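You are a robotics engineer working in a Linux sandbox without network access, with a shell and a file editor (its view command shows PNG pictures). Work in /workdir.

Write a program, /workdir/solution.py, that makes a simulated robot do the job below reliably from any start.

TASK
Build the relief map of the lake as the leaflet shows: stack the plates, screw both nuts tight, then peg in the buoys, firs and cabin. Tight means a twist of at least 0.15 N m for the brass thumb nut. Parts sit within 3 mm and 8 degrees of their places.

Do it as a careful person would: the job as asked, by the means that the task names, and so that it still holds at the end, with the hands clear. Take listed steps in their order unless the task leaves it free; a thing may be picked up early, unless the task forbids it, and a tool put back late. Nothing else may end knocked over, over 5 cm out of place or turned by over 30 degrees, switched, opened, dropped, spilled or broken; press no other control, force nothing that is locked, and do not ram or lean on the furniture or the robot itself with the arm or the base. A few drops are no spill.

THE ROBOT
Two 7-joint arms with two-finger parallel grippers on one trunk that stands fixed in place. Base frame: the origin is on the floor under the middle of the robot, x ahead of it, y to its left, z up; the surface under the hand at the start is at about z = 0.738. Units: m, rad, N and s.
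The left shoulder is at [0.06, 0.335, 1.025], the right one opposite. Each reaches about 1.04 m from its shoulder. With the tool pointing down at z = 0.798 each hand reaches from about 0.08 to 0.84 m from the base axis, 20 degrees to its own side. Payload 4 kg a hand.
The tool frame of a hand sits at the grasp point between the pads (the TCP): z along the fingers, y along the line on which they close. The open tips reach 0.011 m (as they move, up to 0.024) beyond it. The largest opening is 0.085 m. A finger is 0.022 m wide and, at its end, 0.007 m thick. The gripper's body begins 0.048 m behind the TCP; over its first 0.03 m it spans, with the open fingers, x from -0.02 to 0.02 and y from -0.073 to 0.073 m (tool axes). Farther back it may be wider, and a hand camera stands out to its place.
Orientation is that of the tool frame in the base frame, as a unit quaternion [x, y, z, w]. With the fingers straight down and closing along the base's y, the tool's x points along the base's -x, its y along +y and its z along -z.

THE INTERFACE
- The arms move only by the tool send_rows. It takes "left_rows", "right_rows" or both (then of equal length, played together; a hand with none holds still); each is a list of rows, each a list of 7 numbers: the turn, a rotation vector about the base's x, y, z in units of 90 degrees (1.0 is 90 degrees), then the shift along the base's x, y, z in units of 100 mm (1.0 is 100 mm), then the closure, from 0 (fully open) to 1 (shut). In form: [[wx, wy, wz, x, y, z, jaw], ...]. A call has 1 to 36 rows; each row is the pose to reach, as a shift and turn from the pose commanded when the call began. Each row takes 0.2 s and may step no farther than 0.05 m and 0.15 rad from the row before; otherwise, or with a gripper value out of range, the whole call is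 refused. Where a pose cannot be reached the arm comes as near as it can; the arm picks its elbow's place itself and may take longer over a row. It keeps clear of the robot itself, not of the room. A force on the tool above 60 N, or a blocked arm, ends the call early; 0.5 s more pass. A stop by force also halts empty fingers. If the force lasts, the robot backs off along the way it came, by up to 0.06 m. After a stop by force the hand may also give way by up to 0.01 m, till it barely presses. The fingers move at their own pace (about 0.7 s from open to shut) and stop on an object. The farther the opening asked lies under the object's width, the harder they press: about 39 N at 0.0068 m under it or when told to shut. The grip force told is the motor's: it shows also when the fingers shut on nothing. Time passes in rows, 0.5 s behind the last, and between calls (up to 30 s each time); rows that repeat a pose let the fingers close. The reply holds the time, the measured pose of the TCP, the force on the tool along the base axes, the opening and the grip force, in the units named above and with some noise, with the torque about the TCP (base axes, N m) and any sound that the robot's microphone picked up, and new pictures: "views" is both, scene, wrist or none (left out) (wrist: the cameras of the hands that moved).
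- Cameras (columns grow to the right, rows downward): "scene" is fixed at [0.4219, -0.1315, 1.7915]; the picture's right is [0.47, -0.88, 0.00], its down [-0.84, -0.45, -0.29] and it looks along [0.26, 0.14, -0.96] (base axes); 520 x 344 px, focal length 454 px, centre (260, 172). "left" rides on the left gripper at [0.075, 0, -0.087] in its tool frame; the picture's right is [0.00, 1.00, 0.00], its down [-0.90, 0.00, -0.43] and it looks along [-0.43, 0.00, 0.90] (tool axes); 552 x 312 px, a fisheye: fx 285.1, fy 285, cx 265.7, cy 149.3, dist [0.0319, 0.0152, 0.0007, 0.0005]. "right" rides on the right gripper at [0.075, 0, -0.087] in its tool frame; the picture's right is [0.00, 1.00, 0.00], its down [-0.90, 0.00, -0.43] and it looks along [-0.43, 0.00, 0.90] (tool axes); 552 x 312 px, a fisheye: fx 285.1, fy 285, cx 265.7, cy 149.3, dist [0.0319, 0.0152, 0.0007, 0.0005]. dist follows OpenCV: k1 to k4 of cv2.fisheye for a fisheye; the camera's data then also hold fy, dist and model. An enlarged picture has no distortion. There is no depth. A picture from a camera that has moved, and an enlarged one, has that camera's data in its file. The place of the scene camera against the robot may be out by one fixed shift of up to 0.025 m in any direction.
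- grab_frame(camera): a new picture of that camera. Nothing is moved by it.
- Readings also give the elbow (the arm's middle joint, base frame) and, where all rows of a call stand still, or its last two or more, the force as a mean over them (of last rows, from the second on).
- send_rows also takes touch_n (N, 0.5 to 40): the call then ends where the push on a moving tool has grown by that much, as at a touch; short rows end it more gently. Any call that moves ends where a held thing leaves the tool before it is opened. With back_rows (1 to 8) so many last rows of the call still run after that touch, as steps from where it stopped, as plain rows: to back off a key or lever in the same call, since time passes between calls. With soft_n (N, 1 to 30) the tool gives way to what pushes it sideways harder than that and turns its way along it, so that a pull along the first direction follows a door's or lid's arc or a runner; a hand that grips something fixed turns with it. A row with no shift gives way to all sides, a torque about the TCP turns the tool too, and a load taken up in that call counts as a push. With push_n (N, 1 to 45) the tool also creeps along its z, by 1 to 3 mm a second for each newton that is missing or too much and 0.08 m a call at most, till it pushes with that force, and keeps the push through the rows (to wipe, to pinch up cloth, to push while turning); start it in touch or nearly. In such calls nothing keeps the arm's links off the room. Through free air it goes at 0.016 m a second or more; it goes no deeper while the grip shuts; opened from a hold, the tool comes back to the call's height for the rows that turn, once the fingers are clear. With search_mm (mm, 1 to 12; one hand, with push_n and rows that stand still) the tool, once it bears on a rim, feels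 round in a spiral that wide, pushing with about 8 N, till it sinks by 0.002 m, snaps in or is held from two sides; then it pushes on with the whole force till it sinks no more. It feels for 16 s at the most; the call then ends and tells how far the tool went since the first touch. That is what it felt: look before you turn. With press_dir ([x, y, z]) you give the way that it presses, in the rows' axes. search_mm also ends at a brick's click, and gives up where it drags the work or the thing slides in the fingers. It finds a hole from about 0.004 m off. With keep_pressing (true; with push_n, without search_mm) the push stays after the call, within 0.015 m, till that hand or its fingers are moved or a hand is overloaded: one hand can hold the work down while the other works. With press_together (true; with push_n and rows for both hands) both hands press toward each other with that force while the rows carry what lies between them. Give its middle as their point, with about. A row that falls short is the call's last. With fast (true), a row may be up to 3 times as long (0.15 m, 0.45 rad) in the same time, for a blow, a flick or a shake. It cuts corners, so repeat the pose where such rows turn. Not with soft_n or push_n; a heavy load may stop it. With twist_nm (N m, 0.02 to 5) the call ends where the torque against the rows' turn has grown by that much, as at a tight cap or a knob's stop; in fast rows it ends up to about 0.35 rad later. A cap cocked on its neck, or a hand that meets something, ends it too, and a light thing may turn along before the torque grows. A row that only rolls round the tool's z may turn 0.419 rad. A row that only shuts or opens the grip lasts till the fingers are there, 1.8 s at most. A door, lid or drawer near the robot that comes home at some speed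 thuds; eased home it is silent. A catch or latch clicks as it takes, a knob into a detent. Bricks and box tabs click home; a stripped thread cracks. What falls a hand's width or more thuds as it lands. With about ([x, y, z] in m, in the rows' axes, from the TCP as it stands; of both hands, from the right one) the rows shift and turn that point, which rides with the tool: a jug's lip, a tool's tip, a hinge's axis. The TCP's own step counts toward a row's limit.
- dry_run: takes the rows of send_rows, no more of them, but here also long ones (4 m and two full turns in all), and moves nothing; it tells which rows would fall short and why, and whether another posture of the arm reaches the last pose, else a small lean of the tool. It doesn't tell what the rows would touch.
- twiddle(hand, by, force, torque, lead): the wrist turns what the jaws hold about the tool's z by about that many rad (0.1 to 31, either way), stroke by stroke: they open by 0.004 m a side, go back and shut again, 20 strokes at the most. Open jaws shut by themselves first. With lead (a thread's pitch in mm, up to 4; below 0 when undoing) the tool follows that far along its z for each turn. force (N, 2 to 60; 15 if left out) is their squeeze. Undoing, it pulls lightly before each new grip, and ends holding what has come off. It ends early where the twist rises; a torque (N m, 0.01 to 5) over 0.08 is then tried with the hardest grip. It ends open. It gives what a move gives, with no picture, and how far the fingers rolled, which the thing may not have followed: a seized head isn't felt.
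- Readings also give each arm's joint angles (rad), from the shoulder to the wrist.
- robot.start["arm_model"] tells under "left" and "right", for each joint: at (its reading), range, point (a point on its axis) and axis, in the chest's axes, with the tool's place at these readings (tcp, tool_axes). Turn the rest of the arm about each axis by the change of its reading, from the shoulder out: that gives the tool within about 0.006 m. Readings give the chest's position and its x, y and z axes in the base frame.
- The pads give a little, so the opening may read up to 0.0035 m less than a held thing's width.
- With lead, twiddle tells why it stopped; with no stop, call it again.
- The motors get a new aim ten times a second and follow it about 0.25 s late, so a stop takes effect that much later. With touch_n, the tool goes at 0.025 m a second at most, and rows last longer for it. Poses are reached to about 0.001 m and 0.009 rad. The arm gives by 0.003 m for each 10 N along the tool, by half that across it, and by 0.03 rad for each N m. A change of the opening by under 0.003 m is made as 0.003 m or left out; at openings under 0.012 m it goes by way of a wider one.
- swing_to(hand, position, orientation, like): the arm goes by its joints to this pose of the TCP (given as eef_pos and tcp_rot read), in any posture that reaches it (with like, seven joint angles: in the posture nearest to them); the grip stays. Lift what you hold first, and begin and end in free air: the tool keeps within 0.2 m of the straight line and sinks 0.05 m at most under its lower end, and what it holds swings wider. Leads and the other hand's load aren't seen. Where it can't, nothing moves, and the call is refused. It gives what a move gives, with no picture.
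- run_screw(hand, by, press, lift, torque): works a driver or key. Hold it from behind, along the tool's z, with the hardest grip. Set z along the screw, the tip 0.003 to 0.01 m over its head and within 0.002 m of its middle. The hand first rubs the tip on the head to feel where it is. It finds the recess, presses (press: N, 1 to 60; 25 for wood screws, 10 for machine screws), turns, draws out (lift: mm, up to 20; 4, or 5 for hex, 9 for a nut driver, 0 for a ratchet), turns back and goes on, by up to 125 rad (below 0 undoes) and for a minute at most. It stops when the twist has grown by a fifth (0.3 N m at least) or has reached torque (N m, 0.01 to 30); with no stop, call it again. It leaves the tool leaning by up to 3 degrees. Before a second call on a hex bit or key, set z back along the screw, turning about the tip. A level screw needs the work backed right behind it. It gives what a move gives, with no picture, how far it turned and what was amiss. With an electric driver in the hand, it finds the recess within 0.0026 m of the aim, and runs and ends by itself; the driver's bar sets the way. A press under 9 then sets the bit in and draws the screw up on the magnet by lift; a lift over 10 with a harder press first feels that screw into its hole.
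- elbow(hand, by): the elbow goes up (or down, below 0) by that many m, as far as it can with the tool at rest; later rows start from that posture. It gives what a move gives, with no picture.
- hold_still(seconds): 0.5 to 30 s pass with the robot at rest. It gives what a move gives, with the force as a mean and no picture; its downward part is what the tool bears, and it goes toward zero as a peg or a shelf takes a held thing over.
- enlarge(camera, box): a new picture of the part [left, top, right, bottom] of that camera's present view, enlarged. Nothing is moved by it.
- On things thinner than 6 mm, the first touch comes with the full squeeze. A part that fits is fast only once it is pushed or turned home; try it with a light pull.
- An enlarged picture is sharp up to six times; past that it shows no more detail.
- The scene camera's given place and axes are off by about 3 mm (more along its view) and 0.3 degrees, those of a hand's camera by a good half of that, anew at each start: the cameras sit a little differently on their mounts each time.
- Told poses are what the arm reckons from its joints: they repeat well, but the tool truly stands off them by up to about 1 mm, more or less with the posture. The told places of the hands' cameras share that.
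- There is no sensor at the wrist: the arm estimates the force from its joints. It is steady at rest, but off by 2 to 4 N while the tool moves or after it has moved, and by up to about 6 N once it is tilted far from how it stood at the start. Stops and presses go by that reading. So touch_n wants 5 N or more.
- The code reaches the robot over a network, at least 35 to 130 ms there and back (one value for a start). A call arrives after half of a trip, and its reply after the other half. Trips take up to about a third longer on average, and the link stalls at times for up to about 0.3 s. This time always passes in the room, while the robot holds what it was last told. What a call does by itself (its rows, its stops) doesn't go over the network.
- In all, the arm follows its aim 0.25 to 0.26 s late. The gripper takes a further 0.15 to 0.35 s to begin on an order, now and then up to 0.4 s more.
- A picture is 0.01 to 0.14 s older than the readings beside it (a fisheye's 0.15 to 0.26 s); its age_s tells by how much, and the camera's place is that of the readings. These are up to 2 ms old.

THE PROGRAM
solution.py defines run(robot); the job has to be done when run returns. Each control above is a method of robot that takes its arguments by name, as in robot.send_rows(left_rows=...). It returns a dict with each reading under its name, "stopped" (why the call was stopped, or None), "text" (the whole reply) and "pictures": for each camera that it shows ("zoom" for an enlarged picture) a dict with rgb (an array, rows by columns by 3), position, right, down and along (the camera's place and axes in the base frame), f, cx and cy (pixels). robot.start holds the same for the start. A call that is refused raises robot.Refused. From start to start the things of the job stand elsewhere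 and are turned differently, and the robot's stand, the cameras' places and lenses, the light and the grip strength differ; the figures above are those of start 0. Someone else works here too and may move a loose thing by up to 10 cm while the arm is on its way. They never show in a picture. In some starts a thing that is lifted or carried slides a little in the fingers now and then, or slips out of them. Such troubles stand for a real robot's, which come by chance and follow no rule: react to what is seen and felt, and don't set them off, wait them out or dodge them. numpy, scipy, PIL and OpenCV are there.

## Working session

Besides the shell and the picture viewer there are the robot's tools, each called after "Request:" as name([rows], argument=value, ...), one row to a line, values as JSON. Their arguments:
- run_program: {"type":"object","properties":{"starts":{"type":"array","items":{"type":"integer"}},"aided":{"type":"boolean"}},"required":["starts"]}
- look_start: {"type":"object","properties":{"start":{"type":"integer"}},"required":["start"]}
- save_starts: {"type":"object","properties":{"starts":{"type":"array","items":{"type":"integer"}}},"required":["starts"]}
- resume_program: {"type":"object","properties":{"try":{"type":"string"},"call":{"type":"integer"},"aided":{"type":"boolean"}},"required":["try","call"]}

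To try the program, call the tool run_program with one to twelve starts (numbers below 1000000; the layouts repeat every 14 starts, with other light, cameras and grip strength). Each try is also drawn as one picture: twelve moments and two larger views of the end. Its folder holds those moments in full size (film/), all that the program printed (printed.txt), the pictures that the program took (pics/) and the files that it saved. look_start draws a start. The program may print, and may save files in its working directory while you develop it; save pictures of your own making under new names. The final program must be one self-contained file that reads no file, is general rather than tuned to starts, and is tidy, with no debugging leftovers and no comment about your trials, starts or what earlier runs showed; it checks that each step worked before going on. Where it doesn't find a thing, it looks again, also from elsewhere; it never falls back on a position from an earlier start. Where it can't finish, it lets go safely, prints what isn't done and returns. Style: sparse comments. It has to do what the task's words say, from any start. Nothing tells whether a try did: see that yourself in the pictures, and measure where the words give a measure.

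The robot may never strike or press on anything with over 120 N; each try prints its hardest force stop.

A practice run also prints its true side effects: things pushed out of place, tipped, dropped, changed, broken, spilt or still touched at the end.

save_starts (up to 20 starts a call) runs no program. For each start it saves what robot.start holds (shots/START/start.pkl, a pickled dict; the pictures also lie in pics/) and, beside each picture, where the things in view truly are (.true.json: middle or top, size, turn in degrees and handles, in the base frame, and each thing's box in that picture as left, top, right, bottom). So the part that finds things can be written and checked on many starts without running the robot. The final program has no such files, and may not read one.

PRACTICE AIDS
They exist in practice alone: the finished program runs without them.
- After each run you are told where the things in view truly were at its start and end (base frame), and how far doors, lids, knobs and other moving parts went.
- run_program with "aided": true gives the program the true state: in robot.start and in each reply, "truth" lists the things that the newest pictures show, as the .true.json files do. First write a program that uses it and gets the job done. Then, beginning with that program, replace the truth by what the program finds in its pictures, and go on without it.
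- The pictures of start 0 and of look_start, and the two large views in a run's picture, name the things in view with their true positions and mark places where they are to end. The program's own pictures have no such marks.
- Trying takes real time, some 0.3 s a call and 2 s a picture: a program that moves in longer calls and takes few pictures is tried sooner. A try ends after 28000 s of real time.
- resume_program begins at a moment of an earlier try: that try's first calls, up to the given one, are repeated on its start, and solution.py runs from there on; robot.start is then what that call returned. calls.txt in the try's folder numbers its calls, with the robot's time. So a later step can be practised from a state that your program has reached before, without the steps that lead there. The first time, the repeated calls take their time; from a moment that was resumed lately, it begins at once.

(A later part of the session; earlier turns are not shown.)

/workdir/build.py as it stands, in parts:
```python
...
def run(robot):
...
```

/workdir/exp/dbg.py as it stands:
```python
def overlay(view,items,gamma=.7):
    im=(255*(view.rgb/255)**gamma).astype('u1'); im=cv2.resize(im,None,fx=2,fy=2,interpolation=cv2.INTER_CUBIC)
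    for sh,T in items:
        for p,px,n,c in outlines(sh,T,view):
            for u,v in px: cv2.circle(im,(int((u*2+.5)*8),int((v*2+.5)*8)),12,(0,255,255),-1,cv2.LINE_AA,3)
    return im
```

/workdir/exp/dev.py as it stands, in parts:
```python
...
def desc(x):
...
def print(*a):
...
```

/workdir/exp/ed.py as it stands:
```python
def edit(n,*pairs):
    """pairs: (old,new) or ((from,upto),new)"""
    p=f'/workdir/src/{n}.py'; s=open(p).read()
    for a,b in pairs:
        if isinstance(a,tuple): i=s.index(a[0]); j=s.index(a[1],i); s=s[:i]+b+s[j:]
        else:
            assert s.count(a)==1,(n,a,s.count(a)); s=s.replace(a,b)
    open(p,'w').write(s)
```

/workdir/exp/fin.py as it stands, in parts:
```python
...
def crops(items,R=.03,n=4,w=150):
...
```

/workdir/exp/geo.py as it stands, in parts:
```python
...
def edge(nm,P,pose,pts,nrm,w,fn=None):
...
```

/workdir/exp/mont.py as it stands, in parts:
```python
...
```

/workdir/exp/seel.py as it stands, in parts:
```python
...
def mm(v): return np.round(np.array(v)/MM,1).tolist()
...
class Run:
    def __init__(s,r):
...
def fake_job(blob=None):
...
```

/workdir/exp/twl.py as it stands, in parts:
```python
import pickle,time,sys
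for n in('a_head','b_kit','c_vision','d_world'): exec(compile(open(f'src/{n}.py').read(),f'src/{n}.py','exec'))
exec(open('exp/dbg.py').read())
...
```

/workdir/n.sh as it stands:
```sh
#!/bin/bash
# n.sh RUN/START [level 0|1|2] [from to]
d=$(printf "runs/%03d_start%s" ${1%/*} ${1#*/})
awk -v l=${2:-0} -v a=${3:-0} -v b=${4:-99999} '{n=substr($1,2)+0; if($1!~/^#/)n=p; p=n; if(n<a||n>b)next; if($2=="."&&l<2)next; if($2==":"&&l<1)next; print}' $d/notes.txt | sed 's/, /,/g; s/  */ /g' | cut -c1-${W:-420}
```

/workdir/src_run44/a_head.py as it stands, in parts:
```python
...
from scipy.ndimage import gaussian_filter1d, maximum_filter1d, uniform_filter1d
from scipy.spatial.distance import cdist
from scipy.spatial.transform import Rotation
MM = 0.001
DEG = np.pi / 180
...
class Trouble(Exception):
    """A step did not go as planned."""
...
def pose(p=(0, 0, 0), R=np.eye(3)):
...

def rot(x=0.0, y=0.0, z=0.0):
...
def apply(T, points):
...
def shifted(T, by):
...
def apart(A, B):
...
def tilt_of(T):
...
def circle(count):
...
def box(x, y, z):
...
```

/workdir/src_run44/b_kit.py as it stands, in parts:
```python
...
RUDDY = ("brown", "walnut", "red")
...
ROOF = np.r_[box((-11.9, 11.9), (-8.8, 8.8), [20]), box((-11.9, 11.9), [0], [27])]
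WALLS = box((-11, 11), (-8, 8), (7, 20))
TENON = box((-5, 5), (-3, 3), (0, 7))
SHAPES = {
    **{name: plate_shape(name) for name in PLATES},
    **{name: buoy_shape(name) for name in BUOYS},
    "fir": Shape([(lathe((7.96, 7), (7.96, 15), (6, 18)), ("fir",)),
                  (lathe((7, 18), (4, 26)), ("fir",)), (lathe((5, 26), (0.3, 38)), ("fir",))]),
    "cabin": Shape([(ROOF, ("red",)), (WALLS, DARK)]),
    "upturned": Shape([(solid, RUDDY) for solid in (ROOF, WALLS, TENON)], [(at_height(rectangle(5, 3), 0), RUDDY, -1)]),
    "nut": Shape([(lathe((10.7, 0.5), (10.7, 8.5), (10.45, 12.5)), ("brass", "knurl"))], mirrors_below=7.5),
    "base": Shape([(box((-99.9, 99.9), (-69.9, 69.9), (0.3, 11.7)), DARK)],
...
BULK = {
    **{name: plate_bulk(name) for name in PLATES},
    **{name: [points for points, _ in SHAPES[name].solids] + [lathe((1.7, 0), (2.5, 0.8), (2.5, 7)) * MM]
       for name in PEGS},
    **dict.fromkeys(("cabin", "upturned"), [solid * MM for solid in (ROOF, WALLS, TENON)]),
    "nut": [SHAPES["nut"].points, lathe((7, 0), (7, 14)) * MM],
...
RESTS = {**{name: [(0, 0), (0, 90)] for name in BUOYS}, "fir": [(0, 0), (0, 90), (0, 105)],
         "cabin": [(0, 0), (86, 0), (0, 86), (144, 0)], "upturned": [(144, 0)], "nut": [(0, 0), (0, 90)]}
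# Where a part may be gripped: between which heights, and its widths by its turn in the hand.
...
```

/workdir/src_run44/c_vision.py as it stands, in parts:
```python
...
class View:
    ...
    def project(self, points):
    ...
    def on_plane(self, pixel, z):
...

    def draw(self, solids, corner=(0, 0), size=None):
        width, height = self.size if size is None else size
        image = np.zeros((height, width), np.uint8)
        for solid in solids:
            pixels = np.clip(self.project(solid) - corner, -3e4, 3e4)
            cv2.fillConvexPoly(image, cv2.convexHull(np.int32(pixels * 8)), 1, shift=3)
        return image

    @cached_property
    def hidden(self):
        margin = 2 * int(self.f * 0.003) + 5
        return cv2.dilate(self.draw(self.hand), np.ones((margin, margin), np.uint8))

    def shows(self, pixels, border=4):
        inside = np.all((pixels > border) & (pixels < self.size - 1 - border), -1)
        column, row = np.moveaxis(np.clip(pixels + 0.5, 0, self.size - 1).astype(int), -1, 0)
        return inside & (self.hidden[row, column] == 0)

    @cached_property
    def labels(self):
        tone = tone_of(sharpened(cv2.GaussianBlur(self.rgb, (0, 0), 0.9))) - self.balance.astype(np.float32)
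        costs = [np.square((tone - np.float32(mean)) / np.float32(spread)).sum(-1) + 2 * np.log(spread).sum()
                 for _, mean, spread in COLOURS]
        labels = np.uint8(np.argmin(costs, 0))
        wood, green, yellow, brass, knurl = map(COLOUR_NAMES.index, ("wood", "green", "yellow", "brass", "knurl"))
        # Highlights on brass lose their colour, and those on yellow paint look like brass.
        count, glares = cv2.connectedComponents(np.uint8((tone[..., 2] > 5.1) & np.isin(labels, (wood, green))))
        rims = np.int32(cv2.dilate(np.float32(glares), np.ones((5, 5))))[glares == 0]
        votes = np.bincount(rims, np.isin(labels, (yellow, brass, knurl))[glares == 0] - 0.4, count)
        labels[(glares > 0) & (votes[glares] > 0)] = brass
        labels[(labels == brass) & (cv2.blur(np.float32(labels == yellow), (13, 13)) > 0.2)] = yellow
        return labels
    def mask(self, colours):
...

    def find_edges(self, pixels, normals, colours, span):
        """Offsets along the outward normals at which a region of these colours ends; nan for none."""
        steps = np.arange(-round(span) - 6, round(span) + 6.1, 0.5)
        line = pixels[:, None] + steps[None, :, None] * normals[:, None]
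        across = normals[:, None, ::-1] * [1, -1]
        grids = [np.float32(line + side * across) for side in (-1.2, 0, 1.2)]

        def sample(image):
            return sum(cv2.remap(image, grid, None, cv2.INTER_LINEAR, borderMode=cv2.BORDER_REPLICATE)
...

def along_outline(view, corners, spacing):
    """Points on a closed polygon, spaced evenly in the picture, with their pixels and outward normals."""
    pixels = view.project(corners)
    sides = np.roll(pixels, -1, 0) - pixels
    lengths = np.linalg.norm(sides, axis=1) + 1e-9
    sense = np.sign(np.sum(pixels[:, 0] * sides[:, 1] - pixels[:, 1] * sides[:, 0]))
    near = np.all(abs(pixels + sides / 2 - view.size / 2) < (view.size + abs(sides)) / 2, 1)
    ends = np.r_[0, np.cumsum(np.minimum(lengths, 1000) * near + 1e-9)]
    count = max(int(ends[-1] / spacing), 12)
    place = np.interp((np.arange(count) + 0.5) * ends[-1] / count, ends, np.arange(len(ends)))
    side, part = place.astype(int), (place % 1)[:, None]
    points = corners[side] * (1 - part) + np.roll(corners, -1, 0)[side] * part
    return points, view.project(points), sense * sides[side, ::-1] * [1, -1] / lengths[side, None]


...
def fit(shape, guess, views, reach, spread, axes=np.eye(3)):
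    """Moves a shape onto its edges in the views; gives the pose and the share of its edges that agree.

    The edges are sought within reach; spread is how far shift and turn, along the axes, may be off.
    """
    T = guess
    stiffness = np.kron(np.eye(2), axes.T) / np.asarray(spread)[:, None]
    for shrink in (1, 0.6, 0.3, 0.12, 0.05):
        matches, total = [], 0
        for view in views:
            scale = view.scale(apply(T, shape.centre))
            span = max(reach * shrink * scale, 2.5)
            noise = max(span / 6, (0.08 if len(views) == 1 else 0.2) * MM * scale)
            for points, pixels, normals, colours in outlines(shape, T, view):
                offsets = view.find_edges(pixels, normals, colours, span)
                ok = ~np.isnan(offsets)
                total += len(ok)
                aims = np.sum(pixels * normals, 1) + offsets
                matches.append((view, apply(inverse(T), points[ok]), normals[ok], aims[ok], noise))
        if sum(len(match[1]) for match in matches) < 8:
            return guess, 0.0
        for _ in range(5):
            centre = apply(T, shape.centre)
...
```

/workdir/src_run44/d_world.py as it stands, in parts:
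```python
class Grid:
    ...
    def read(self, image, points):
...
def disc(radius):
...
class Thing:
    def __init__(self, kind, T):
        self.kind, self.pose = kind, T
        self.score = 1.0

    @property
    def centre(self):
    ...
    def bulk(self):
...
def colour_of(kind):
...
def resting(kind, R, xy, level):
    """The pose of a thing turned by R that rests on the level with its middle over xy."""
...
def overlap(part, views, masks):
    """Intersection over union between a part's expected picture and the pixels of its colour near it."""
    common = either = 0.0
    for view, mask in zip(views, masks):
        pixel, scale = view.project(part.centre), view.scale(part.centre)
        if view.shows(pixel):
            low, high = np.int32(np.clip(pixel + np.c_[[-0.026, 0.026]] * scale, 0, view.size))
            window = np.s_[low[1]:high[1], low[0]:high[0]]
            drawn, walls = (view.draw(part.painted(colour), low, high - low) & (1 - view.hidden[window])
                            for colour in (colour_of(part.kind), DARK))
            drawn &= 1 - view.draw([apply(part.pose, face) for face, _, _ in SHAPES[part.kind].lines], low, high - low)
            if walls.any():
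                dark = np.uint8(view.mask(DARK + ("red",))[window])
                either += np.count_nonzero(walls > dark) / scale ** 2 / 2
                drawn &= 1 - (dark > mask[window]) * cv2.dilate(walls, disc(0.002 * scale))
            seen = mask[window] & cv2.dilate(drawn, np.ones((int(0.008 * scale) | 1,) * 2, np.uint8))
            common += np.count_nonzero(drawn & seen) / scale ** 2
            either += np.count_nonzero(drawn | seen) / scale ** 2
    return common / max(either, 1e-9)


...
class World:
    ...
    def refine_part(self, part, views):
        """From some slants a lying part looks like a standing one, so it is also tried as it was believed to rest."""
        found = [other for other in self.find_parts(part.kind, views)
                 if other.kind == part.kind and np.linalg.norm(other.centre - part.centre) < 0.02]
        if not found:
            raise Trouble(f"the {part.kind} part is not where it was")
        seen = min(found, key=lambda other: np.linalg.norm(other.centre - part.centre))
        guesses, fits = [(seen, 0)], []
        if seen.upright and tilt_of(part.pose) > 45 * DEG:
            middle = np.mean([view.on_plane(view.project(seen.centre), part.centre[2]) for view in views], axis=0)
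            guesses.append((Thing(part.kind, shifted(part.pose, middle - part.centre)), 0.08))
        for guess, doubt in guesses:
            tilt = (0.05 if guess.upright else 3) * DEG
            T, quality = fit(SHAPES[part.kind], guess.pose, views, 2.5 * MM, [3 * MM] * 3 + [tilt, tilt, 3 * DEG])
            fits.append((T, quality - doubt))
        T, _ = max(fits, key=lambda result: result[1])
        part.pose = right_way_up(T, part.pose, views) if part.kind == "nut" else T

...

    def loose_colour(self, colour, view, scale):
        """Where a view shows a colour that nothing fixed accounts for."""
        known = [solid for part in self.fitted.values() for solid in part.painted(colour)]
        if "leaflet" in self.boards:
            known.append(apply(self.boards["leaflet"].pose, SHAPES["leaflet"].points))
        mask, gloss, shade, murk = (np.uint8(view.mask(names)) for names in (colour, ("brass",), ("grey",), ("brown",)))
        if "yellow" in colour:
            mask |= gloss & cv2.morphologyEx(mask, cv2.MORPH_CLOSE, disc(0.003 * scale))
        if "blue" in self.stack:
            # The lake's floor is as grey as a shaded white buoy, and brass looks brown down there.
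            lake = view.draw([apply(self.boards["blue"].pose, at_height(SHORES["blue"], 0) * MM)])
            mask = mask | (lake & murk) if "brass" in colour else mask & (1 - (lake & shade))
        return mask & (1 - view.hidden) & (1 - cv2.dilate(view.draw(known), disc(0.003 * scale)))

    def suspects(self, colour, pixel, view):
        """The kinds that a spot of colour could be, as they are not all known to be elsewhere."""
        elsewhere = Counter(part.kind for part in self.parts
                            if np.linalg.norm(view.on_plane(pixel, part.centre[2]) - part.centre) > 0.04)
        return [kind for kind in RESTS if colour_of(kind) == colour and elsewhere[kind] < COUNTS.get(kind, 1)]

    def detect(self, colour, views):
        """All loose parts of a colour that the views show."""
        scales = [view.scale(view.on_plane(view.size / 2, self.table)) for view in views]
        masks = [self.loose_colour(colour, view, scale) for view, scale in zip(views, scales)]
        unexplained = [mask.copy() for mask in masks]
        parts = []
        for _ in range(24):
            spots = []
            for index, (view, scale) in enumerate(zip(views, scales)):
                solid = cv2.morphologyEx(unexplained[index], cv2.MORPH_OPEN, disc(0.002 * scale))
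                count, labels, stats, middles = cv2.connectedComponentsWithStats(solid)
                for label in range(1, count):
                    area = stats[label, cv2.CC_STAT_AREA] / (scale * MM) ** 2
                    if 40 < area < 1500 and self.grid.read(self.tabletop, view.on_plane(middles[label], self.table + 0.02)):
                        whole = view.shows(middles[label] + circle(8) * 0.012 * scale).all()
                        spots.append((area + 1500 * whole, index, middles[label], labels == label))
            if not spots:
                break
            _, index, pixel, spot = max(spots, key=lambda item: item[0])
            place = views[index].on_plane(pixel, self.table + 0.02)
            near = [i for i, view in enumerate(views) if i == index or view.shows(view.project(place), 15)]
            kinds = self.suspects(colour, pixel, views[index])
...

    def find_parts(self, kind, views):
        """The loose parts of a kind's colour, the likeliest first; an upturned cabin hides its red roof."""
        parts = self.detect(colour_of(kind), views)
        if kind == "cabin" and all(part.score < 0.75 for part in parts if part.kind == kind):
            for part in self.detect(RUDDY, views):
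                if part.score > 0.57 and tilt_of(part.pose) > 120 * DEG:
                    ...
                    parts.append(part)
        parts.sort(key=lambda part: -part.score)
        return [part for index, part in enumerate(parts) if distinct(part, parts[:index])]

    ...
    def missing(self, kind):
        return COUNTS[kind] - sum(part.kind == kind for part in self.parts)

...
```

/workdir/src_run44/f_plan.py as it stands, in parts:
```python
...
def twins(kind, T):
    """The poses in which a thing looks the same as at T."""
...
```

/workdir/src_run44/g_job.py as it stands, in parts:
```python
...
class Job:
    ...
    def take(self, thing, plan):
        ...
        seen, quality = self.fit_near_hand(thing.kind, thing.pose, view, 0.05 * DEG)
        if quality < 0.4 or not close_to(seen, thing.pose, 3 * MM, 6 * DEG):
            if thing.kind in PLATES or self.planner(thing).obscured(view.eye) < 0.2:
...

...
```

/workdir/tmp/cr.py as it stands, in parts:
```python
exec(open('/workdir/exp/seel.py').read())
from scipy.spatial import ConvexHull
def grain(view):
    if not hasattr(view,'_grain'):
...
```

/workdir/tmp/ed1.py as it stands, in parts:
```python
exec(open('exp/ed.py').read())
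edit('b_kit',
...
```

```bash
cd /workdir && python3 - <<'E'
exec(open('exp/ed.py').read())
edit('a_head',('from scipy.spatial.distance import cdist','from scipy.spatial import ConvexHull\nfrom scipy.spatial.distance import cdist'))
edit('b_kit',(('    "upturned": Shape','    "nut": Shape'),''),
 ('    **dict.fromkeys(("cabin", "upturned"), [solid * MM for solid in (ROOF, WALLS, TENON)]),','    "cabin": [ROOF * MM, WALLS * MM, TENON * MM],'),
 (' "upturned": [(144, 0)],',''))
edit('c_vision',('''    def find_edges(self''','''    @cached_property
    def grain(self):
        """Which way the edges run, as complex numbers of twice the angle; near zero where there is no edge."""
        down, right = np.gradient(np.log(cv2.GaussianBlur(self.rgb, (0, 0), 1) + 6), axis=(0, 1))
        along = down - 1j * right
        return (along ** 2).mean(-1) / ((abs(along) ** 2).mean(-1) + 0.012 ** 2) * (1 - self.hidden)

    def follows(self, segments, shifts):
        """How well the picture's edges follow short segments, for each of some small shifts of them."""
        pixels, middle = self.project(segments), segments.mean((0, 1))
        ways = (pixels[:, 1] - pixels[:, 0]) @ [1, 1j]
        moved = pixels.mean(1) + (self.project(middle + shifts) - self.project(middle))[:, None]
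        column, row = np.moveaxis(np.clip(moved + 0.5, 0, self.size - 1).astype(int), -1, 0)
        return (self.grain[row, column] * np.exp(-2j * np.angle(ways))).real.mean(1)

    def find_edges(self'''),
('''def along_outline(''','''@cache
def wireframe(kind):
    """The planes of each solid of an angular thing, and all its creases as short segments."""
    planes, segments = [np.unique(ConvexHull(solid).equations.round(7), axis=0) for solid in BULK[kind]], []
    for solid, sides in zip(BULK[kind], planes):
        on = abs(solid @ sides[:, :3].T + sides[:, 3]) < 1e-6
        for i, j in itertools.combinations(range(len(solid)), 2):
            if np.sum(on[i] & on[j]) == 2:
                points = np.linspace(solid[i], solid[j], int(np.linalg.norm(solid[i] - solid[j]) / (2 * MM)) + 1)
                segments += zip(points[:-1], points[1:])
    return planes, np.array(segments)


def creases(kind, T, eye):
    """Those creases of a thing at pose T that it does not itself hide from the eye."""
    planes, segments = wireframe(kind)
    sight = apply(inverse(T), eye)
    rays = segments.mean(1) + np.arange(0.3, 25, 1.5)[:, None, None] * MM * sight / np.linalg.norm(sight)
    inside = [(rays @ sides[:, :3].T + sides[:, 3] < 0).all(-1) for sides in planes]
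    return apply(T, segments[~np.any(inside, (0, 1))])


def along_outline('''))
edit('d_world',
('''            drawn &= 1 - view.draw([apply(part.pose, face) for face, _, _ in SHAPES[part.kind].lines], low, high - low)
''',''),
('COUNTS.get(kind, 1)','COUNTS[kind]'),
('''        guesses, fits = [(seen, 0)], []
''','''        if part.kind == "cabin" and not (seen.upright and seen.score > 0.8):
            toppled = self.match_cabin(seen.centre, views)
            if toppled.score > 0.56 and not toppled.upright:
                part.pose = toppled.pose
                return
        guesses, fits = [(seen, 0)], []
'''),
(('    def loose_colour(self','        known = ['),'''    def match_cabin(self, point, views):
        """The cabin at rest near a point; once it has toppled, its creases tell more than its outline."""
        steps = np.linspace(-7, 7, 23) * MM
        shifts, cabin = box(steps, steps, [0]), Thing("cabin", pose(point), -1)
        levels = np.unique(self.levels(point, 0.004).round(4))
        for level, rest, degrees in itertools.product(levels, RESTS["cabin"], range(0, 360, 4)):
            T = resting("cabin", rot(z=degrees * DEG) @ rot(*np.multiply(rest, DEG)), point, level)
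            scores = np.mean([view.follows(creases("cabin", T, view.eye), shifts) for view in views], 0)
            if scores.max() > cabin.score:
                cabin = Thing("cabin", shifted(T, shifts[scores.argmax()]), scores.max())
        return cabin

    def scale(self, view):
        return view.scale(view.on_plane(view.size / 2, self.table))

    def loose_colour(self, colour, view):
        """Where a view shows a colour that nothing fixed accounts for."""
        margin = disc(0.003 * self.scale(view))
'''),
('cv2.MORPH_CLOSE, disc(0.003 * scale))','cv2.MORPH_CLOSE, margin)'),
('cv2.dilate(view.draw(known), disc(0.003 * scale)))','cv2.dilate(view.draw(known), margin))'),
(('    def detect(self','            if not spots:'),'''    def spots(self, mask, view, least=40):
        """The area in mm2, the middle and the pixels of each spot in a mask that could be a part on the table."""
        scale = self.scale(view)
        solid = cv2.morphologyEx(mask, cv2.MORPH_OPEN, disc(np.sqrt(least / 10) * MM * scale))
        count, labels, stats, middles = cv2.connectedComponentsWithStats(solid)
        for label in range(1, count):
            area = stats[label, cv2.CC_STAT_AREA] / (scale * MM) ** 2
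            if least < area < 1500 and self.grid.read(self.tabletop, view.on_plane(middles[label], self.table + 0.02)):
                yield area, middles[label], labels == label

    def detect(self, colour, views):
        """All loose parts of a colour that the views show."""
        scales, masks = [self.scale(view) for view in views], [self.loose_colour(colour, view) for view in views]
        unexplained = [mask.copy() for mask in masks]
        parts = []
        for _ in range(24):
            spots = [(area + 1500 * view.shows(middle + circle(8) * 0.012 * scales[index]).all(), index, middle, spot)
                     for index, view in enumerate(views) for area, middle, spot in self.spots(unexplained[index], view)]
'''),
(('''            for part in self.detect(RUDDY''','        parts.sort('),'''            for view in views:
                for _, pixel, _ in self.spots(self.loose_colour(RUDDY, view), view, 200):
                    level = self.levels(view.on_plane(pixel, self.table + 0.03))[0]
                    cabin = self.match_cabin(view.on_plane(pixel, level + 0.01), [view])
                    parts += [cabin] * int(cabin.score > 0.45)
'''),
('an upturned cabin hides its red roof','a toppled cabin may hide its red roof'),
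('''    def __init__(self, kind, T):
        self.kind, self.pose = kind, T
        self.score = 1.0
''','''    def __init__(self, kind, T, score=1.0):
        self.kind, self.pose, self.score = kind, T, score
'''))
edit('g_job',('if quality < 0.4 or not close_to','if quality < (0.4 if thing.upright else 0.28) or not close_to'))
E
cat > tmp/l.py <<'E'
exec(open('/workdir/exp/seel.py').read())
for r in sys.argv[1:]:
    R=Run(r); o=[]; t0=time.time()
    for l in R.L['txt']:
        if 'seen cabin' in l and 'tilt' in l:
            c=int(l.split()[0][1:])
            w=fake_job([b for cc,b in R.L['states'] if cc==c][0]).world; w.loose=[p for p in w.loose if p.kind!='cabin']
            V=[R.view(i) for i,x in enumerate(R.L['views']) if c-28<=x[2]<=c]
            P=[p for p in w.find_parts('cabin',V) if p.kind=='cabin']
            o.append(f"#{c} "+' '.join(f"{np.round(p.centre[:2]/MM).astype(int).tolist()}t{tilt_of(p.pose)/DEG:.0f}:{p.score:.2f}".replace(' ','') for p in P[:2]))
    print(r,round((time.time()-t0)/len(o)),'s |',' | '.join(o),flush=True)
E
(python3 tmp/l.py 44/116 44/115 44/112 44/113 > tmp/o1 2>&1 &  python3 tmp/l.py 44/117 44/118 44/114 44/119 > tmp/o2 2>&1; wait); cat tmp/o1 tmp/o2
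```

```text
44/116 13 s | #135 [335,34]t0:0.73 [333,28]t144:0.67 | #171 [335,35]t0:0.74 [333,28]t144:0.67 | #207 [333,31]t144:0.73 [241,-273]t86:0.54 | #243 [335,36]t0:0.74 [332,28]t144:0.66 | #365 [486,-207]t86:0.87
44/115 4 s | #106 [393,60]t144:0.64 [394,52]t0:0.63 | #142 [393,60]t144:0.67 [394,53]t0:0.62 | #267 [526,-230]t86:0.83 | #318 [482,-1]t86:0.76 | #534 [363,-89]t144:0.60 [364,-95]t0:0.58 | #769 [492,-78]t86:0.69
44/112 6 s | #106 [331,3]t144:0.68 [533,-221]t144:0.46 | #230 [482,154]t0:0.61 | #271 [483,154]t0:0.57 | #312 [482,153]t0:0.57 | #606 [420,-209]t144:0.62 | #850 [627,-582]t86:0.75 | #902 [448,85]t86:0.74 [534,-220]t144:0.45
44/113 6 s | #128 [333,36]t0:0.71 [693,-538]t144:0.48 | #251 [441,-268]t144:0.73 | #608 [539,-479]t144:0.72 | #781 [367,196]t86:0.81
44/117 7 s | #153 [418,-480]t144:0.62 | #203 [357,84]t0:0.74 | #302 [435,-186]t0:0.70 | #369 [520,30]t86:0.77 | #533 [402,354]t0:0.69 | #585 [456,125]t144:0.67 | #751 [378,84]t144:0.78 | #820 [408,-17]t86:0.69
44/118 11 s | #107 [390,392]t144:0.65 [581,23]t86:0.54 | #145 [391,391]t144:0.63 [582,22]t86:0.55 | #267 [419,106]t86:0.65 [581,23]t86:0.55 | #315 [419,106]t86:0.68 | #365 [419,106]t86:0.64 | #415 [419,106]t86:0.65 | #481 [459,-12]t86:0.78 [582,22]t86:0.56 | #657 [420,-59]t144:0.64 [422,-65]t0:0.58 | #831 [454,-113]t86:0.77
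44/114 7 s | #106 [360,272]t144:0.63 | #229 [462,-55]t86:0.84 | #274 [401,79]t144:0.53 [712,463]t86:0.47 | #470 [512,-450]t144:0.68 | #720 
44/119 6 s | #136 [362,416]t0:0.57 [566,-31]t0:0.52 | #278 [381,410]t86:0.60 [566,-32]t0:0.53 | #348 [379,408]t86:0.74 [236,-146]t144:0.56 | #418 [377,406]t86:0.73 [236,-146]t144:0.55 | #488 [376,405]t86:0.70 [235,-147]t144:0.57 | #530 [377,404]t86:0.70 [565,-39]t0:0.51 | #600 [376,404]t86:0.71 [235,-147]t144:0.59
```

```bash
cd /workdir && cat > tmp/l.py <<'E'
exec(open('/workdir/exp/seel.py').read())
RESTS['cabin']=RESTS['cabin'][1:]
for a in sys.argv[1:]:
    r,c=a.split(':'); c=int(c); R=Run(r)
    w=fake_job([b for cc,b in R.L['states'] if cc==c][0]).world; w.loose=[p for p in w.loose if p.kind!='cabin']
    V=[R.view(i) for i,x in enumerate(R.L['views']) if c-28<=x[2]<=c]; o=[]
    for view in V:
        m=w.loose_colour(RUDDY, view)
        for area, pixel, spot in w.spots(cv2.morphologyEx(m,cv2.MORPH_CLOSE,disc(.004*w.scale(view))), view, 200):
            level = w.levels(view.on_plane(pixel, w.table + 0.03))[0]
            p = w.match_cabin(view.on_plane(pixel, level + 0.01), [view]); d=view.draw(p.bulk[:2])>0
            o.append((p.score,f"{np.round(p.centre[:2]/MM).astype(int).tolist()}t{tilt_of(p.pose)/DEG:.0f}:{p.score:.2f}/{(d&spot).sum()/(d|spot).sum():.2f}/{m[d].mean():.2f}".replace(' ','')))
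    print(a,*[x for _,x in sorted(o)[::-1][:5]],flush=True)
E
(python3 tmp/l.py 44/116:207 44/112:106 44/112:271 44/113:128 44/115:534 44/117:153 > tmp/o1 2>&1 &  python3 tmp/l.py 44/118:145 44/114:274 44/114:720 44/119:136 44/119:600 > tmp/o2 2>&1; wait); cat tmp/o1 tmp/o2
```

```text
44/116:207 [333,31]t144:0.73/0.90/0.94 [332,29]t144:0.63/0.80/0.82 [242,-273]t86:0.57/0.59/0.70 [241,-274]t86:0.55/0.59/0.69 [235,-207]t144:0.44/0.56/0.89
44/112:106 [331,2]t144:0.68/0.82/0.84 [334,3]t86:0.56/0.80/0.90 [533,-221]t144:0.46/0.24/0.24 [547,-74]t144:0.33/0.09/0.17 [513,-65]t144:0.24/0.07/0.13
44/112:271 [481,151]t144:0.58/0.72/0.83 [480,151]t144:0.49/0.71/0.84 [535,-220]t144:0.45/0.24/0.25 [514,-64]t144:0.23/0.04/0.11
44/113:128 [331,32]t144:0.64/0.89/0.94 [331,33]t144:0.62/0.79/0.85 [538,361]t86:0.45/0.59/0.60 [536,360]t86:0.41/0.54/0.53 [486,31]t86:0.37/0.00/0.00
44/115:534 [363,-89]t144:0.61/0.91/0.93 [362,-92]t144:0.52/0.80/0.85 [243,445]t144:0.36/0.26/0.58 [808,-104]t86:0.34/0.54/0.61
44/117:153 [418,-480]t144:0.62/0.83/0.83 [858,-588]t144:0.45/0.34/0.35 [792,-560]t144:0.41/0.31/0.20 [899,-572]t86:0.33/0.26/0.16 [555,-26]t144:0.33/0.16/0.29
44/118:145 [390,392]t144:0.63/0.88/0.78 [582,22]t86:0.55/0.02/0.06 [547,22]t86:0.40/0.00/0.00 [540,20]t86:0.37/0.02/0.07 [770,254]t86:0.34/0.35/0.36
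44/114:274 [401,80]t144:0.67/0.81/0.79 [401,80]t144:0.53/0.91/0.97 [712,463]t86:0.47/0.42/0.42 [535,15]t86:0.42/0.01/0.04 [704,460]t86:0.37/0.43/0.44
44/114:720 [594,-488]t144:0.68/0.86/0.82 [706,462]t86:0.47/0.40/0.40 [704,458]t86:0.44/0.40/0.43 [526,-573]t86:0.37/0.55/0.22 [714,-544]t86:0.36/0.41/0.29
44/119:136 [227,-278]t86:0.56/0.14/0.27 [359,420]t144:0.54/0.76/0.84 [686,-613]t144:0.49/0.72/0.83 [238,-181]t86:0.45/0.48/0.89 [566,-39]t86:0.45/0.28/0.31
44/119:600 [375,404]t86:0.72/0.85/0.82 [235,-146]t144:0.58/0.42/0.98 [814,243]t86:0.55/0.13/0.26 [604,-163]t86:0.45/0.37/0.40 [245,-427]t144:0.38/0.55/0.34
```

```bash
cd /workdir && python3 - <<'E'
exec(open('exp/ed.py').read())
edit('d_world',
(('''        found = [other for other in self.find_parts''','        guesses, fits = '),'''        found = [other for other in self.find_parts(part.kind, views)
                 if other.kind == part.kind and np.linalg.norm(other.centre - part.centre) < 0.02]
        seen = min(found, key=lambda other: np.linalg.norm(other.centre - part.centre), default=None)
        if part.kind == "cabin" and not (seen and seen.upright and seen.score > 0.7):
            toppled = self.toppled_cabin((seen or part).centre, views)
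            if toppled.score > 0.56:
                part.pose = toppled.pose
                return
        if seen is None:
            raise Trouble(f"the {part.kind} part is not where it was")
'''),
('''    def match_cabin(self, point, views):
        """The cabin at rest near a point; once it has toppled, its creases tell more than its outline."""''',
'''    def toppled_cabin(self, point, views):
        """How the cabin would lie near a point, going by its creases, which tell more than its outline."""'''),
('product(levels, RESTS["cabin"], ','product(levels, RESTS["cabin"][1:], '),
(('    def find_parts(','        parts.sort('),'''    def toppled_cabins(self, view):
        """What could be the cabin, lying so that it hides its red roof."""
        mask = cv2.morphologyEx(self.loose_colour(RUDDY, view), cv2.MORPH_CLOSE, disc(0.004 * self.scale(view)))
        for _, pixel, spot in self.spots(mask, view, 200):
            level = self.levels(view.on_plane(pixel, self.table + 0.03))[0]
            cabin = self.toppled_cabin(view.on_plane(pixel, level + 0.01), [view])
            drawn = view.draw(cabin.bulk[:2]) > 0
            cabin.score *= np.sum(drawn & spot) / np.sum(drawn | spot)
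            if cabin.score > 0.36:
                yield cabin

    def find_parts(self, kind, views):
        """The loose parts of a kind's colour, the likeliest first."""
        parts = self.detect(colour_of(kind), views)
        if kind == "cabin" and all(part.score < 0.65 for part in parts if part.kind == kind):
            parts += [cabin for view in views for cabin in self.toppled_cabins(view)]
'''))
E
cat > tmp/l.py <<'E'
exec(open('/workdir/exp/seel.py').read())
for r in sys.argv[1:]:
    R=Run(r); up=[];o=[]
    for l in R.L['txt']:
        x=l.split()
        if 'refine_part cabin [' in l:
            c=int(x[0][1:]); w=fake_job([b for cc,b in R.L['states'] if cc<=c][-1]).world
            name,g,T,vs,a,k=R.L['fits'][int(x[3])]; V=[R.view(v) for v in vs]
            p=next(p for p in w.loose if p.kind=='cabin'); p.pose=T
            if p.upright: up.append(round(w.toppled_cabin(p.centre,V).score,2)); continue
            try: w.refine_part(p,V); o.append(f"t{tilt_of(T)/DEG:.0f}>{tilt_of(p.pose)/DEG:.1f}/{min(apart(p.pose,x)[1] for x in twins('cabin',T))/DEG:.0f}")
            except Trouble: o.append('NONE')
    print(r,*up,'|',*o,flush=True)
E
(python3 tmp/l.py 44/116 44/115 44/112 44/113 > tmp/o1 2>&1 &  python3 tmp/l.py 44/117 44/118 44/114 44/119 > tmp/o2 2>&1; wait); cat tmp/o1 tmp/o2; sed -i '/all.,/d' tmp/k.py; python3 tmp/k.py
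```

```text
44/116 0.37 0.35 | t86>86.0/2 t143>144.0/2 t85>86.0/2 t85>86.0/1
44/115 0.3 0.32 0.34 0.36 | t87>86.0/2 t143>144.0/2 t85>86.0/3 t86>86.0/2 t86>86.0/1 t86>86.0/0 t142>144.0/2 t87>86.0/2 t85>86.0/1
44/112 0.33 0.31 0.33 0.27 | t86>86.0/0 t143>144.0/2 t84>86.0/2 t143>144.0/5 t144>144.0/3 t143>144.0/6 t85>86.0/2 t87>86.0/2 t143>144.0/1 t85>86.0/2 t86>86.0/2 t85>86.0/2 t85>86.0/2
44/113 0.36 0.28 0.37 0.31 | t85>86.0/2 t86>86.0/1 t144>144.0/2 t85>86.0/1 t143>144.0/1 t85>86.0/1 t87>86.0/2 t143>144.0/2 t86>86.0/8 t85>86.0/1
44/117 0.38 0.37 0.32 0.38 0.27 | t84>86.0/2 t87>86.0/1 t142>144.0/2 t85>86.0/1 t143>144.0/1 t86>86.0/1 t86>86.0/3 t86>86.0/2 t85>86.0/1 t143>86.0/130 t143>144.0/2 t85>86.0/2 t144>144.0/2 t86>86.0/2 t85>86.0/1
44/118 0.36 0.3 0.3 0.3 | t86>86.0/2 t143>144.0/1 t85>86.0/2 t86>86.0/1 t61>86.0/25 t86>86.0/1 t65>86.0/22 t86>86.0/0 t67>86.0/20 t86>86.0/1 t61>86.0/26 t85>86.0/3 t87>86.0/1 t144>144.0/1 t86>86.0/2 t87>86.0/2
44/114 0.34 0.32 0.32 0.29 | t87>86.0/2 t143>144.0/2 t85>86.0/2 t85>86.0/2 t144>144.0/1 t85>86.0/1 t87>86.0/1 t143>144.0/2 t85>86.0/2 t142>144.0/3 t85>86.0/2
44/119 0.33 0.27 | t85>86.0/1 t143>144.0/1 t86>86.0/1 t145>86.0/132 t144>86.0/132 t145>86.0/132 t144>86.0/130 t145>86.0/130 t144>86.0/133
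42/112 12 [] ['cabin@[423, -87, 767]tilt144 0.56 mid [421.4, -79.1, 755.6] yaw -168'] [421, -80, 754] 12
42/112 24 [] ['cabin@[423, -87, 767]tilt144 0.65 mid [421.1, -79.0, 755.6] yaw -164'] [421, -80, 754] 25
[left c2.0 g0.3 w22 h-74 l34 -> table [366, 380] h-60 l-24] 2
42/114 12 [] ['cabin@[367, -69, 772]tilt144 0.59 mid [359.8, -70.9, 760.6] yaw -76'] [360, -73, 760] 8
42/114 24 [] ['cabin@[368, -70, 772]tilt144 0.61 mid [360.1, -72.3, 760.6] yaw -76'] [360, -73, 760] 22
[right c2.1 g0.3 w22 h14 l24 -> table [393, -469] h75 l-34] 2
```

```bash
cd /workdir && W=200 ./n.sh 44/113 0 375 500 | grep -v world | head -32; cat > tmp/l.py <<'E'
exec(open('/workdir/exp/fin.py').read())
R=Run('44/113'); P=np.array([.474,-.372,.755])
crops([(f'{i}#{x[2]}',R.view(i),P) for i,x in enumerate(R.L['views']) if 350<=x[2]<=381 or 412<=x[2]<=417 or 448<=x[2]<=460],n=4,w=150)
E
python3 tmp/l.py
```

```text
#375 survey = () 6s
#375 TROUBLE seen nut@[471,-369,753]tilt103 0.70
#375 CLEAR_AWAY nut@[471,-369,753]tilt103
#375 plan nut@[471,-369,753]tilt103 () = [right c4.0 g2.7 w21 h34 l-48 -> table [642,-270] h0 l55] 6s
#375 plan nut@[471,-369,753]tilt103 () (white@[581,303,752],white@[567,227,749]tilt90,cabin@[450,181,743],red@[826,121,743],red@[536,381,749]tilt90,yellow@[831,-203,744],yellow@[648,314,749]tilt90,fir
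#381 TROUBLE the nut part is not where it was
#381 RECOVER
#411 survey = () 7s
#411 TROUBLE seen nut@[472,-369,755]tilt102 0.70
#411 CLEAR_AWAY nut@[472,-369,755]tilt102
#411 plan nut@[472,-369,755]tilt102 () = [right c3.9 g2.7 w21 h35 l-47 -> table [642,-185] h15 l55] 7s
#411 plan nut@[472,-369,755]tilt102 () (white@[581,304,753],white@[567,227,749]tilt90,cabin@[450,181,743],red@[826,121,743],red@[536,381,749]tilt90,yellow@[831,-203,745],yellow@[648,316,749]tilt90,fir
#417 TROUBLE the nut part is not where it was
#417 RECOVER
#447 survey = () 7s
#447 TROUBLE seen nut@[471,-368,754]tilt103 0.71
#447 CLEAR_AWAY nut@[471,-368,754]tilt103
#447 plan nut@[471,-368,754]tilt103 () = [right c4.0 g2.7 w21 h31 l-48 -> table [612,-235] h-15 l55] 7s
#447 plan nut@[471,-368,754]tilt103 () (white@[581,303,753],white@[567,227,749]tilt90,cabin@[450,181,743],red@[826,121,743],red@[536,381,749]tilt90,yellow@[831,-203,745],yellow@[648,314,749]tilt90,fir
#453 refine_part nut@[484,-362,754]tilt89 (,) = 0s
#453 plan nut@[484,-362,754]tilt89 () = [right c2.6 g0.3 w21 h27 l-1 -> table [570,-270] h57 l-1] 5s
#459 refine_part nut@[484,-362,755]tilt89 (,) = 0s
#459 TAKE nut@[484,-362,755]tilt89 [right c0.4 g0.3 w21 h27 l-1 -> table [570,-270] h57 l-1]
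#473 press 0.0010 6 = 0.0016 0s
#475 plan nut@[574,-264,755]tilt89 () = [right c2.6 g1.5 w21 h-123 l-29 -> table [644,-236] h-15 l60] 2s
#483 refine_part nut@[574,-265,755]tilt89 (,) = 0s
#483 TAKE nut@[574,-265,755]tilt89 [right c2.6 g1.5 w21 h-124 l-29 -> table [644,-236] h-15 l60]
#498 press 0.0010 6 = 0.0026 0s
#500 RECOVER
```

View /workdir/tmp/m.png

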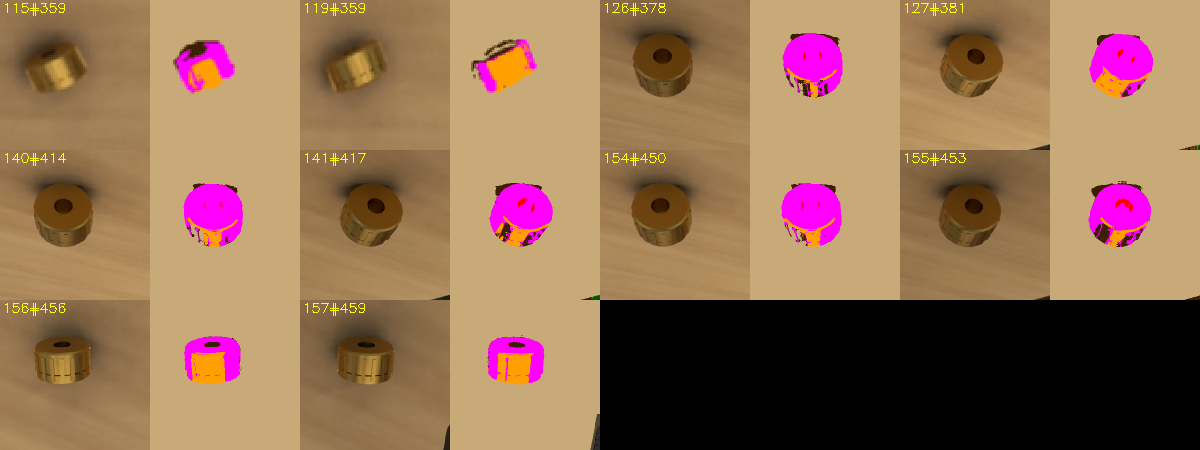

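```bash
cd /workdir && cat > tmp/l.py <<'E'
exec(open('/workdir/exp/seel.py').read())
R=Run('44/113')
for c,vs in ((375,[126,127]),(411,[140,141]),(447,[154,155])):
    w=fake_job([b for cc,b in R.L['states'] if cc==c][-1]).world; V=[R.view(v) for v in vs]
    print([desc(p)+str(mm(p.centre)) for p in w.loose if p.kind=='nut'],[f'{desc(p)} {mm(p.centre)} {p.score:.2f}' for p in w.find_parts('nut',V)],
      [[round(a) for a,_,_ in w.spots(w.loose_colour(colour_of('nut'),v),v)] for v in V])
    for v in V:
        m=w.loose_colour(colour_of('nut'),v); print(m.sum(), v.mask(colour_of('nut')).sum(), v.draw([apply(w.boards["leaflet"].pose, SHAPES["leaflet"].points)]).mean(),end='; ')
    print()
E
python3 tmp/l.py
```

```text
['nut@[673, -325, 743][672.8, -325.5, 749.5]', 'nut@[471, -369, 753]tilt103[476.4, -365.3, 751.7]'] [] [[444], []]
12226 12226.0 0.0; 0 13360.0 1.0; 
['nut@[673, -325, 743][672.8, -325.3, 749.5]', 'nut@[472, -369, 755]tilt102[476.8, -365.1, 753.3]'] [] [[514], []]
12718 12718.0 0.0; 0 12321.0 1.0; 
['nut@[673, -325, 743][672.8, -325.2, 749.5]', 'nut@[471, -368, 754]tilt103[476.8, -364.9, 752.8]'] ['nut@[483, -362, 754]tilt90 [477.5, -365.4, 754.0] 0.81'] [[522], [452]]
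12726 12726.0 0.0; 11655 11655.0 0.0; 
```

```bash
cd /workdir && python3 - <<'E'
exec(open('exp/ed.py').read())
edit('c_vision',('''    def draw(self''','''    def ahead(self, solid):
        """What lies before the camera of a convex solid, as a list of one solid or none."""
        depth = (solid - self.eye) @ self.axes[:, 2] - 0.05
        cuts = [a + (b - a) * p / (p - q) for (a, p), (b, q) in itertools.combinations(zip(solid, depth), 2) if p * q < 0]
        return [np.vstack([solid[depth > 0], *cuts])] if depth.max() > 0 else []

    def draw(self'''))
edit('d_world',('known.append(apply(self.boards["leaflet"].pose, SHAPES["leaflet"].points))','known += view.ahead(apply(self.boards["leaflet"].pose, SHAPES["leaflet"].points))'))
E
python3 tmp/l.py; W=160 ./n.sh 44/112 0 435 500 | grep -v world | grep -v ' plan '; W=200 ./n.sh 44/112 1 441 446;  W=200 ./n.sh 44/112 1 483 493 | grep near_hand; W=200 ./n.sh 44/112 1 757 762 | tail -5; W=200 ./n.sh 44/118 2 108 115 | cut -c1-170
```

```text
['nut@[673, -325, 743][672.8, -325.5, 749.5]', 'nut@[471, -369, 753]tilt103[476.4, -365.3, 751.7]'] ['nut@[483, -363, 754]tilt90 [477.5, -365.7, 753.9] 0.84'] [[444], [522]]
12226 12226.0 0.0; 13360 13360.0 1.0; 
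['nut@[673, -325, 743][672.8, -325.3, 749.5]', 'nut@[472, -369, 755]tilt102[476.8, -365.1, 753.3]'] ['nut@[483, -363, 754]tilt90 [477.5, -365.9, 753.9] 0.83'] [[514], [478]]
12718 12718.0 0.0; 12321 12321.0 1.0; 
['nut@[673, -325, 743][672.8, -325.2, 749.5]', 'nut@[471, -368, 754]tilt103[476.8, -364.9, 752.8]'] ['nut@[483, -362, 754]tilt90 [477.5, -365.4, 754.0] 0.81'] [[522], [452]]
12726 12726.0 0.0; 11655 11655.0 0.0; 
#435 survey = () 8s
#435 TROUBLE seen nut@[461,-463,755]tilt90 0.84
#435 CLEAR_AWAY nut@[461,-463,755]tilt90
#441 refine_part nut@[448,-466,755]tilt91 (,) = 0s
#441 TAKE nut@[448,-466,755]tilt91 [right c0.8 g0.3 w21 h8 l-11 -> table [537,-391] h-158 l-10]
#446 TROUBLE the nut has moved
#446 RECOVER
#477 survey = () 7s
#477 TROUBLE seen nut@[511,-473,755]tilt90 0.84
#477 CLEAR_AWAY nut@[511,-473,755]tilt90
#483 refine_part nut@[511,-473,755]tilt89 (,) = 0s
#483 TAKE nut@[511,-473,755]tilt89 [right c3.0 g2.0 w21 h10 l44 -> table [374,-236] h15 l-45]
#493 TROUBLE the nut has slipped
#493 RECOVER
#498 press 0.0010 6 = 0.0025 0s
#441 : fit 1482 fitted nut [152,153] q1.00 d[0.3,-0.7,-0.1] r[-0.0,0.0,-6.6]
#441 : fit 1483 fitted nut [152,153] q1.00 d[-0.3,0.6,0.0] r[0.0,-0.0,-6.0]
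#441 : fit 1484 fitted nut [152,153] q0.63 d[1.1,-0.4,0.0] r[0.0,0.0,-0.6]
#441 : fit 1485 refine_part nut [152,153] q1.00 d[-0.1,-0.0,-0.2] r[-0.1,0.7,-0.3]
#441 refine_part nut@[448,-466,755]tilt91 (,) = 0s
#441 TAKE nut@[448,-466,755]tilt91 [right c0.8 g0.3 w21 h8 l-11 -> table [537,-391] h-158 l-10]
#446 : fit 1486 fit_near_hand nut [154] q0.00 d[0.0,0.0,0.0] r[0.0,0.0,0.0]
#446 TROUBLE the nut has moved
#446 : at run:2355 clear_away:2009 fetch:1909 take:1804 Trouble('the nut has moved')
#446 RECOVER
#488 : fit 1592 fit_near_hand nut [169] q0.90 d[0.3,-0.1,0.1] r[0.0,0.0,-0.1]
#493 : fit 1593 fit_near_hand nut [170] q0.33 d[0.5,-0.1,-2.1] r[-0.0,-0.0,-0.0]
#493 : fit 1594 fit_near_hand nut [170] q0.30 d[0.4,0.6,-2.1] r[0.0,0.0,-0.0]
#757 TAKE fir@[421,-183,743] [left c2.6 g0.6 w16 h-61 l5 -> table [449,-89] h-45 l5]
#762 : fit 2169 fit_near_hand fir [244] q0.31 d[0.5,-1.8,-1.1] r[0.0,-0.0,-0.0]
#762 TROUBLE the fir has moved
#762 : at run:2355 clear_away:2009 fetch:1909 take:1804 Trouble('the fir has moved')
#762 RECOVER
#109 . l rows31 t 207.0 [411.8,366.6,812.9] F [1.4,-1.5,2.9] T [-0.24,0.05,0.52] w 85.1 0.1 
#109 . JOINTS [1.4,1.1,1.0,2.4,0.4,0.1,-2.1] [0.7,0.3,1.0,0.0,-1.1,-0.8,-5.2]
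#111 DRY left [411.8,366.6,812.9] [1.4,1.1,1.0,2.4,0.4,0.1,-2.1] left hand would fall short: row 4,5 (row 4: joint 4 at its end (1 is at the shoulder); short by 0.006 m a
#112 . l rows9 t 209.6 [411.8,366.4,912.8] F [1.3,-1.6,2.7] T [-0.33,-0.03,0.22] w 85.1 0.0 
#112 . JOINTS [1.5,0.8,1.2,2.4,0.5,0.4,-2.0] [0.8,0.3,1.2,0.0,-0.7,-0.6,0.8]
#112 UNWIND 
#113 . l elbow {'by': 0.3} t 212.8 [411.9,367.2,913.2] F [1.1,-1.1,3.0] T [-0.2,0.0,0.2] w 85.1 0.1 
#114 . l rows8 t 215.0 [359.4,395.6,912.8] F [0.5,-1.5,4.0] T [-0.35,0.07,0.39] w 85.1 0.1 
#115 . l rows9 t 216.3 [360.4,394.7,887.9] F [2.0,-1.7,3.9] T [-0.45,0.14,0.27] w 85.1 0.1 
#115 TROUBLE the left hand did not arrive: out of reach
#115 : at run:2355 clear_away:2009 fetch:1905 inspect:1738 look_twice:1728 travel:1684 move:1110 glide:1105 Trouble('the left hand did not arrive: out of reach')
#115 RECOVER
```

```bash
cd /workdir && sed -i "s/for kind, how in \[.*\]:/for kind, how in [('cabin', 'drop'), ('cabin', 'drop'), ('cabin', 'up'), ('cabin', 'drop'), ('cabin', 'drop')]:/" exp/r18.py && python3 build.py dev exp/r18.py
```

```text
(no output)
```

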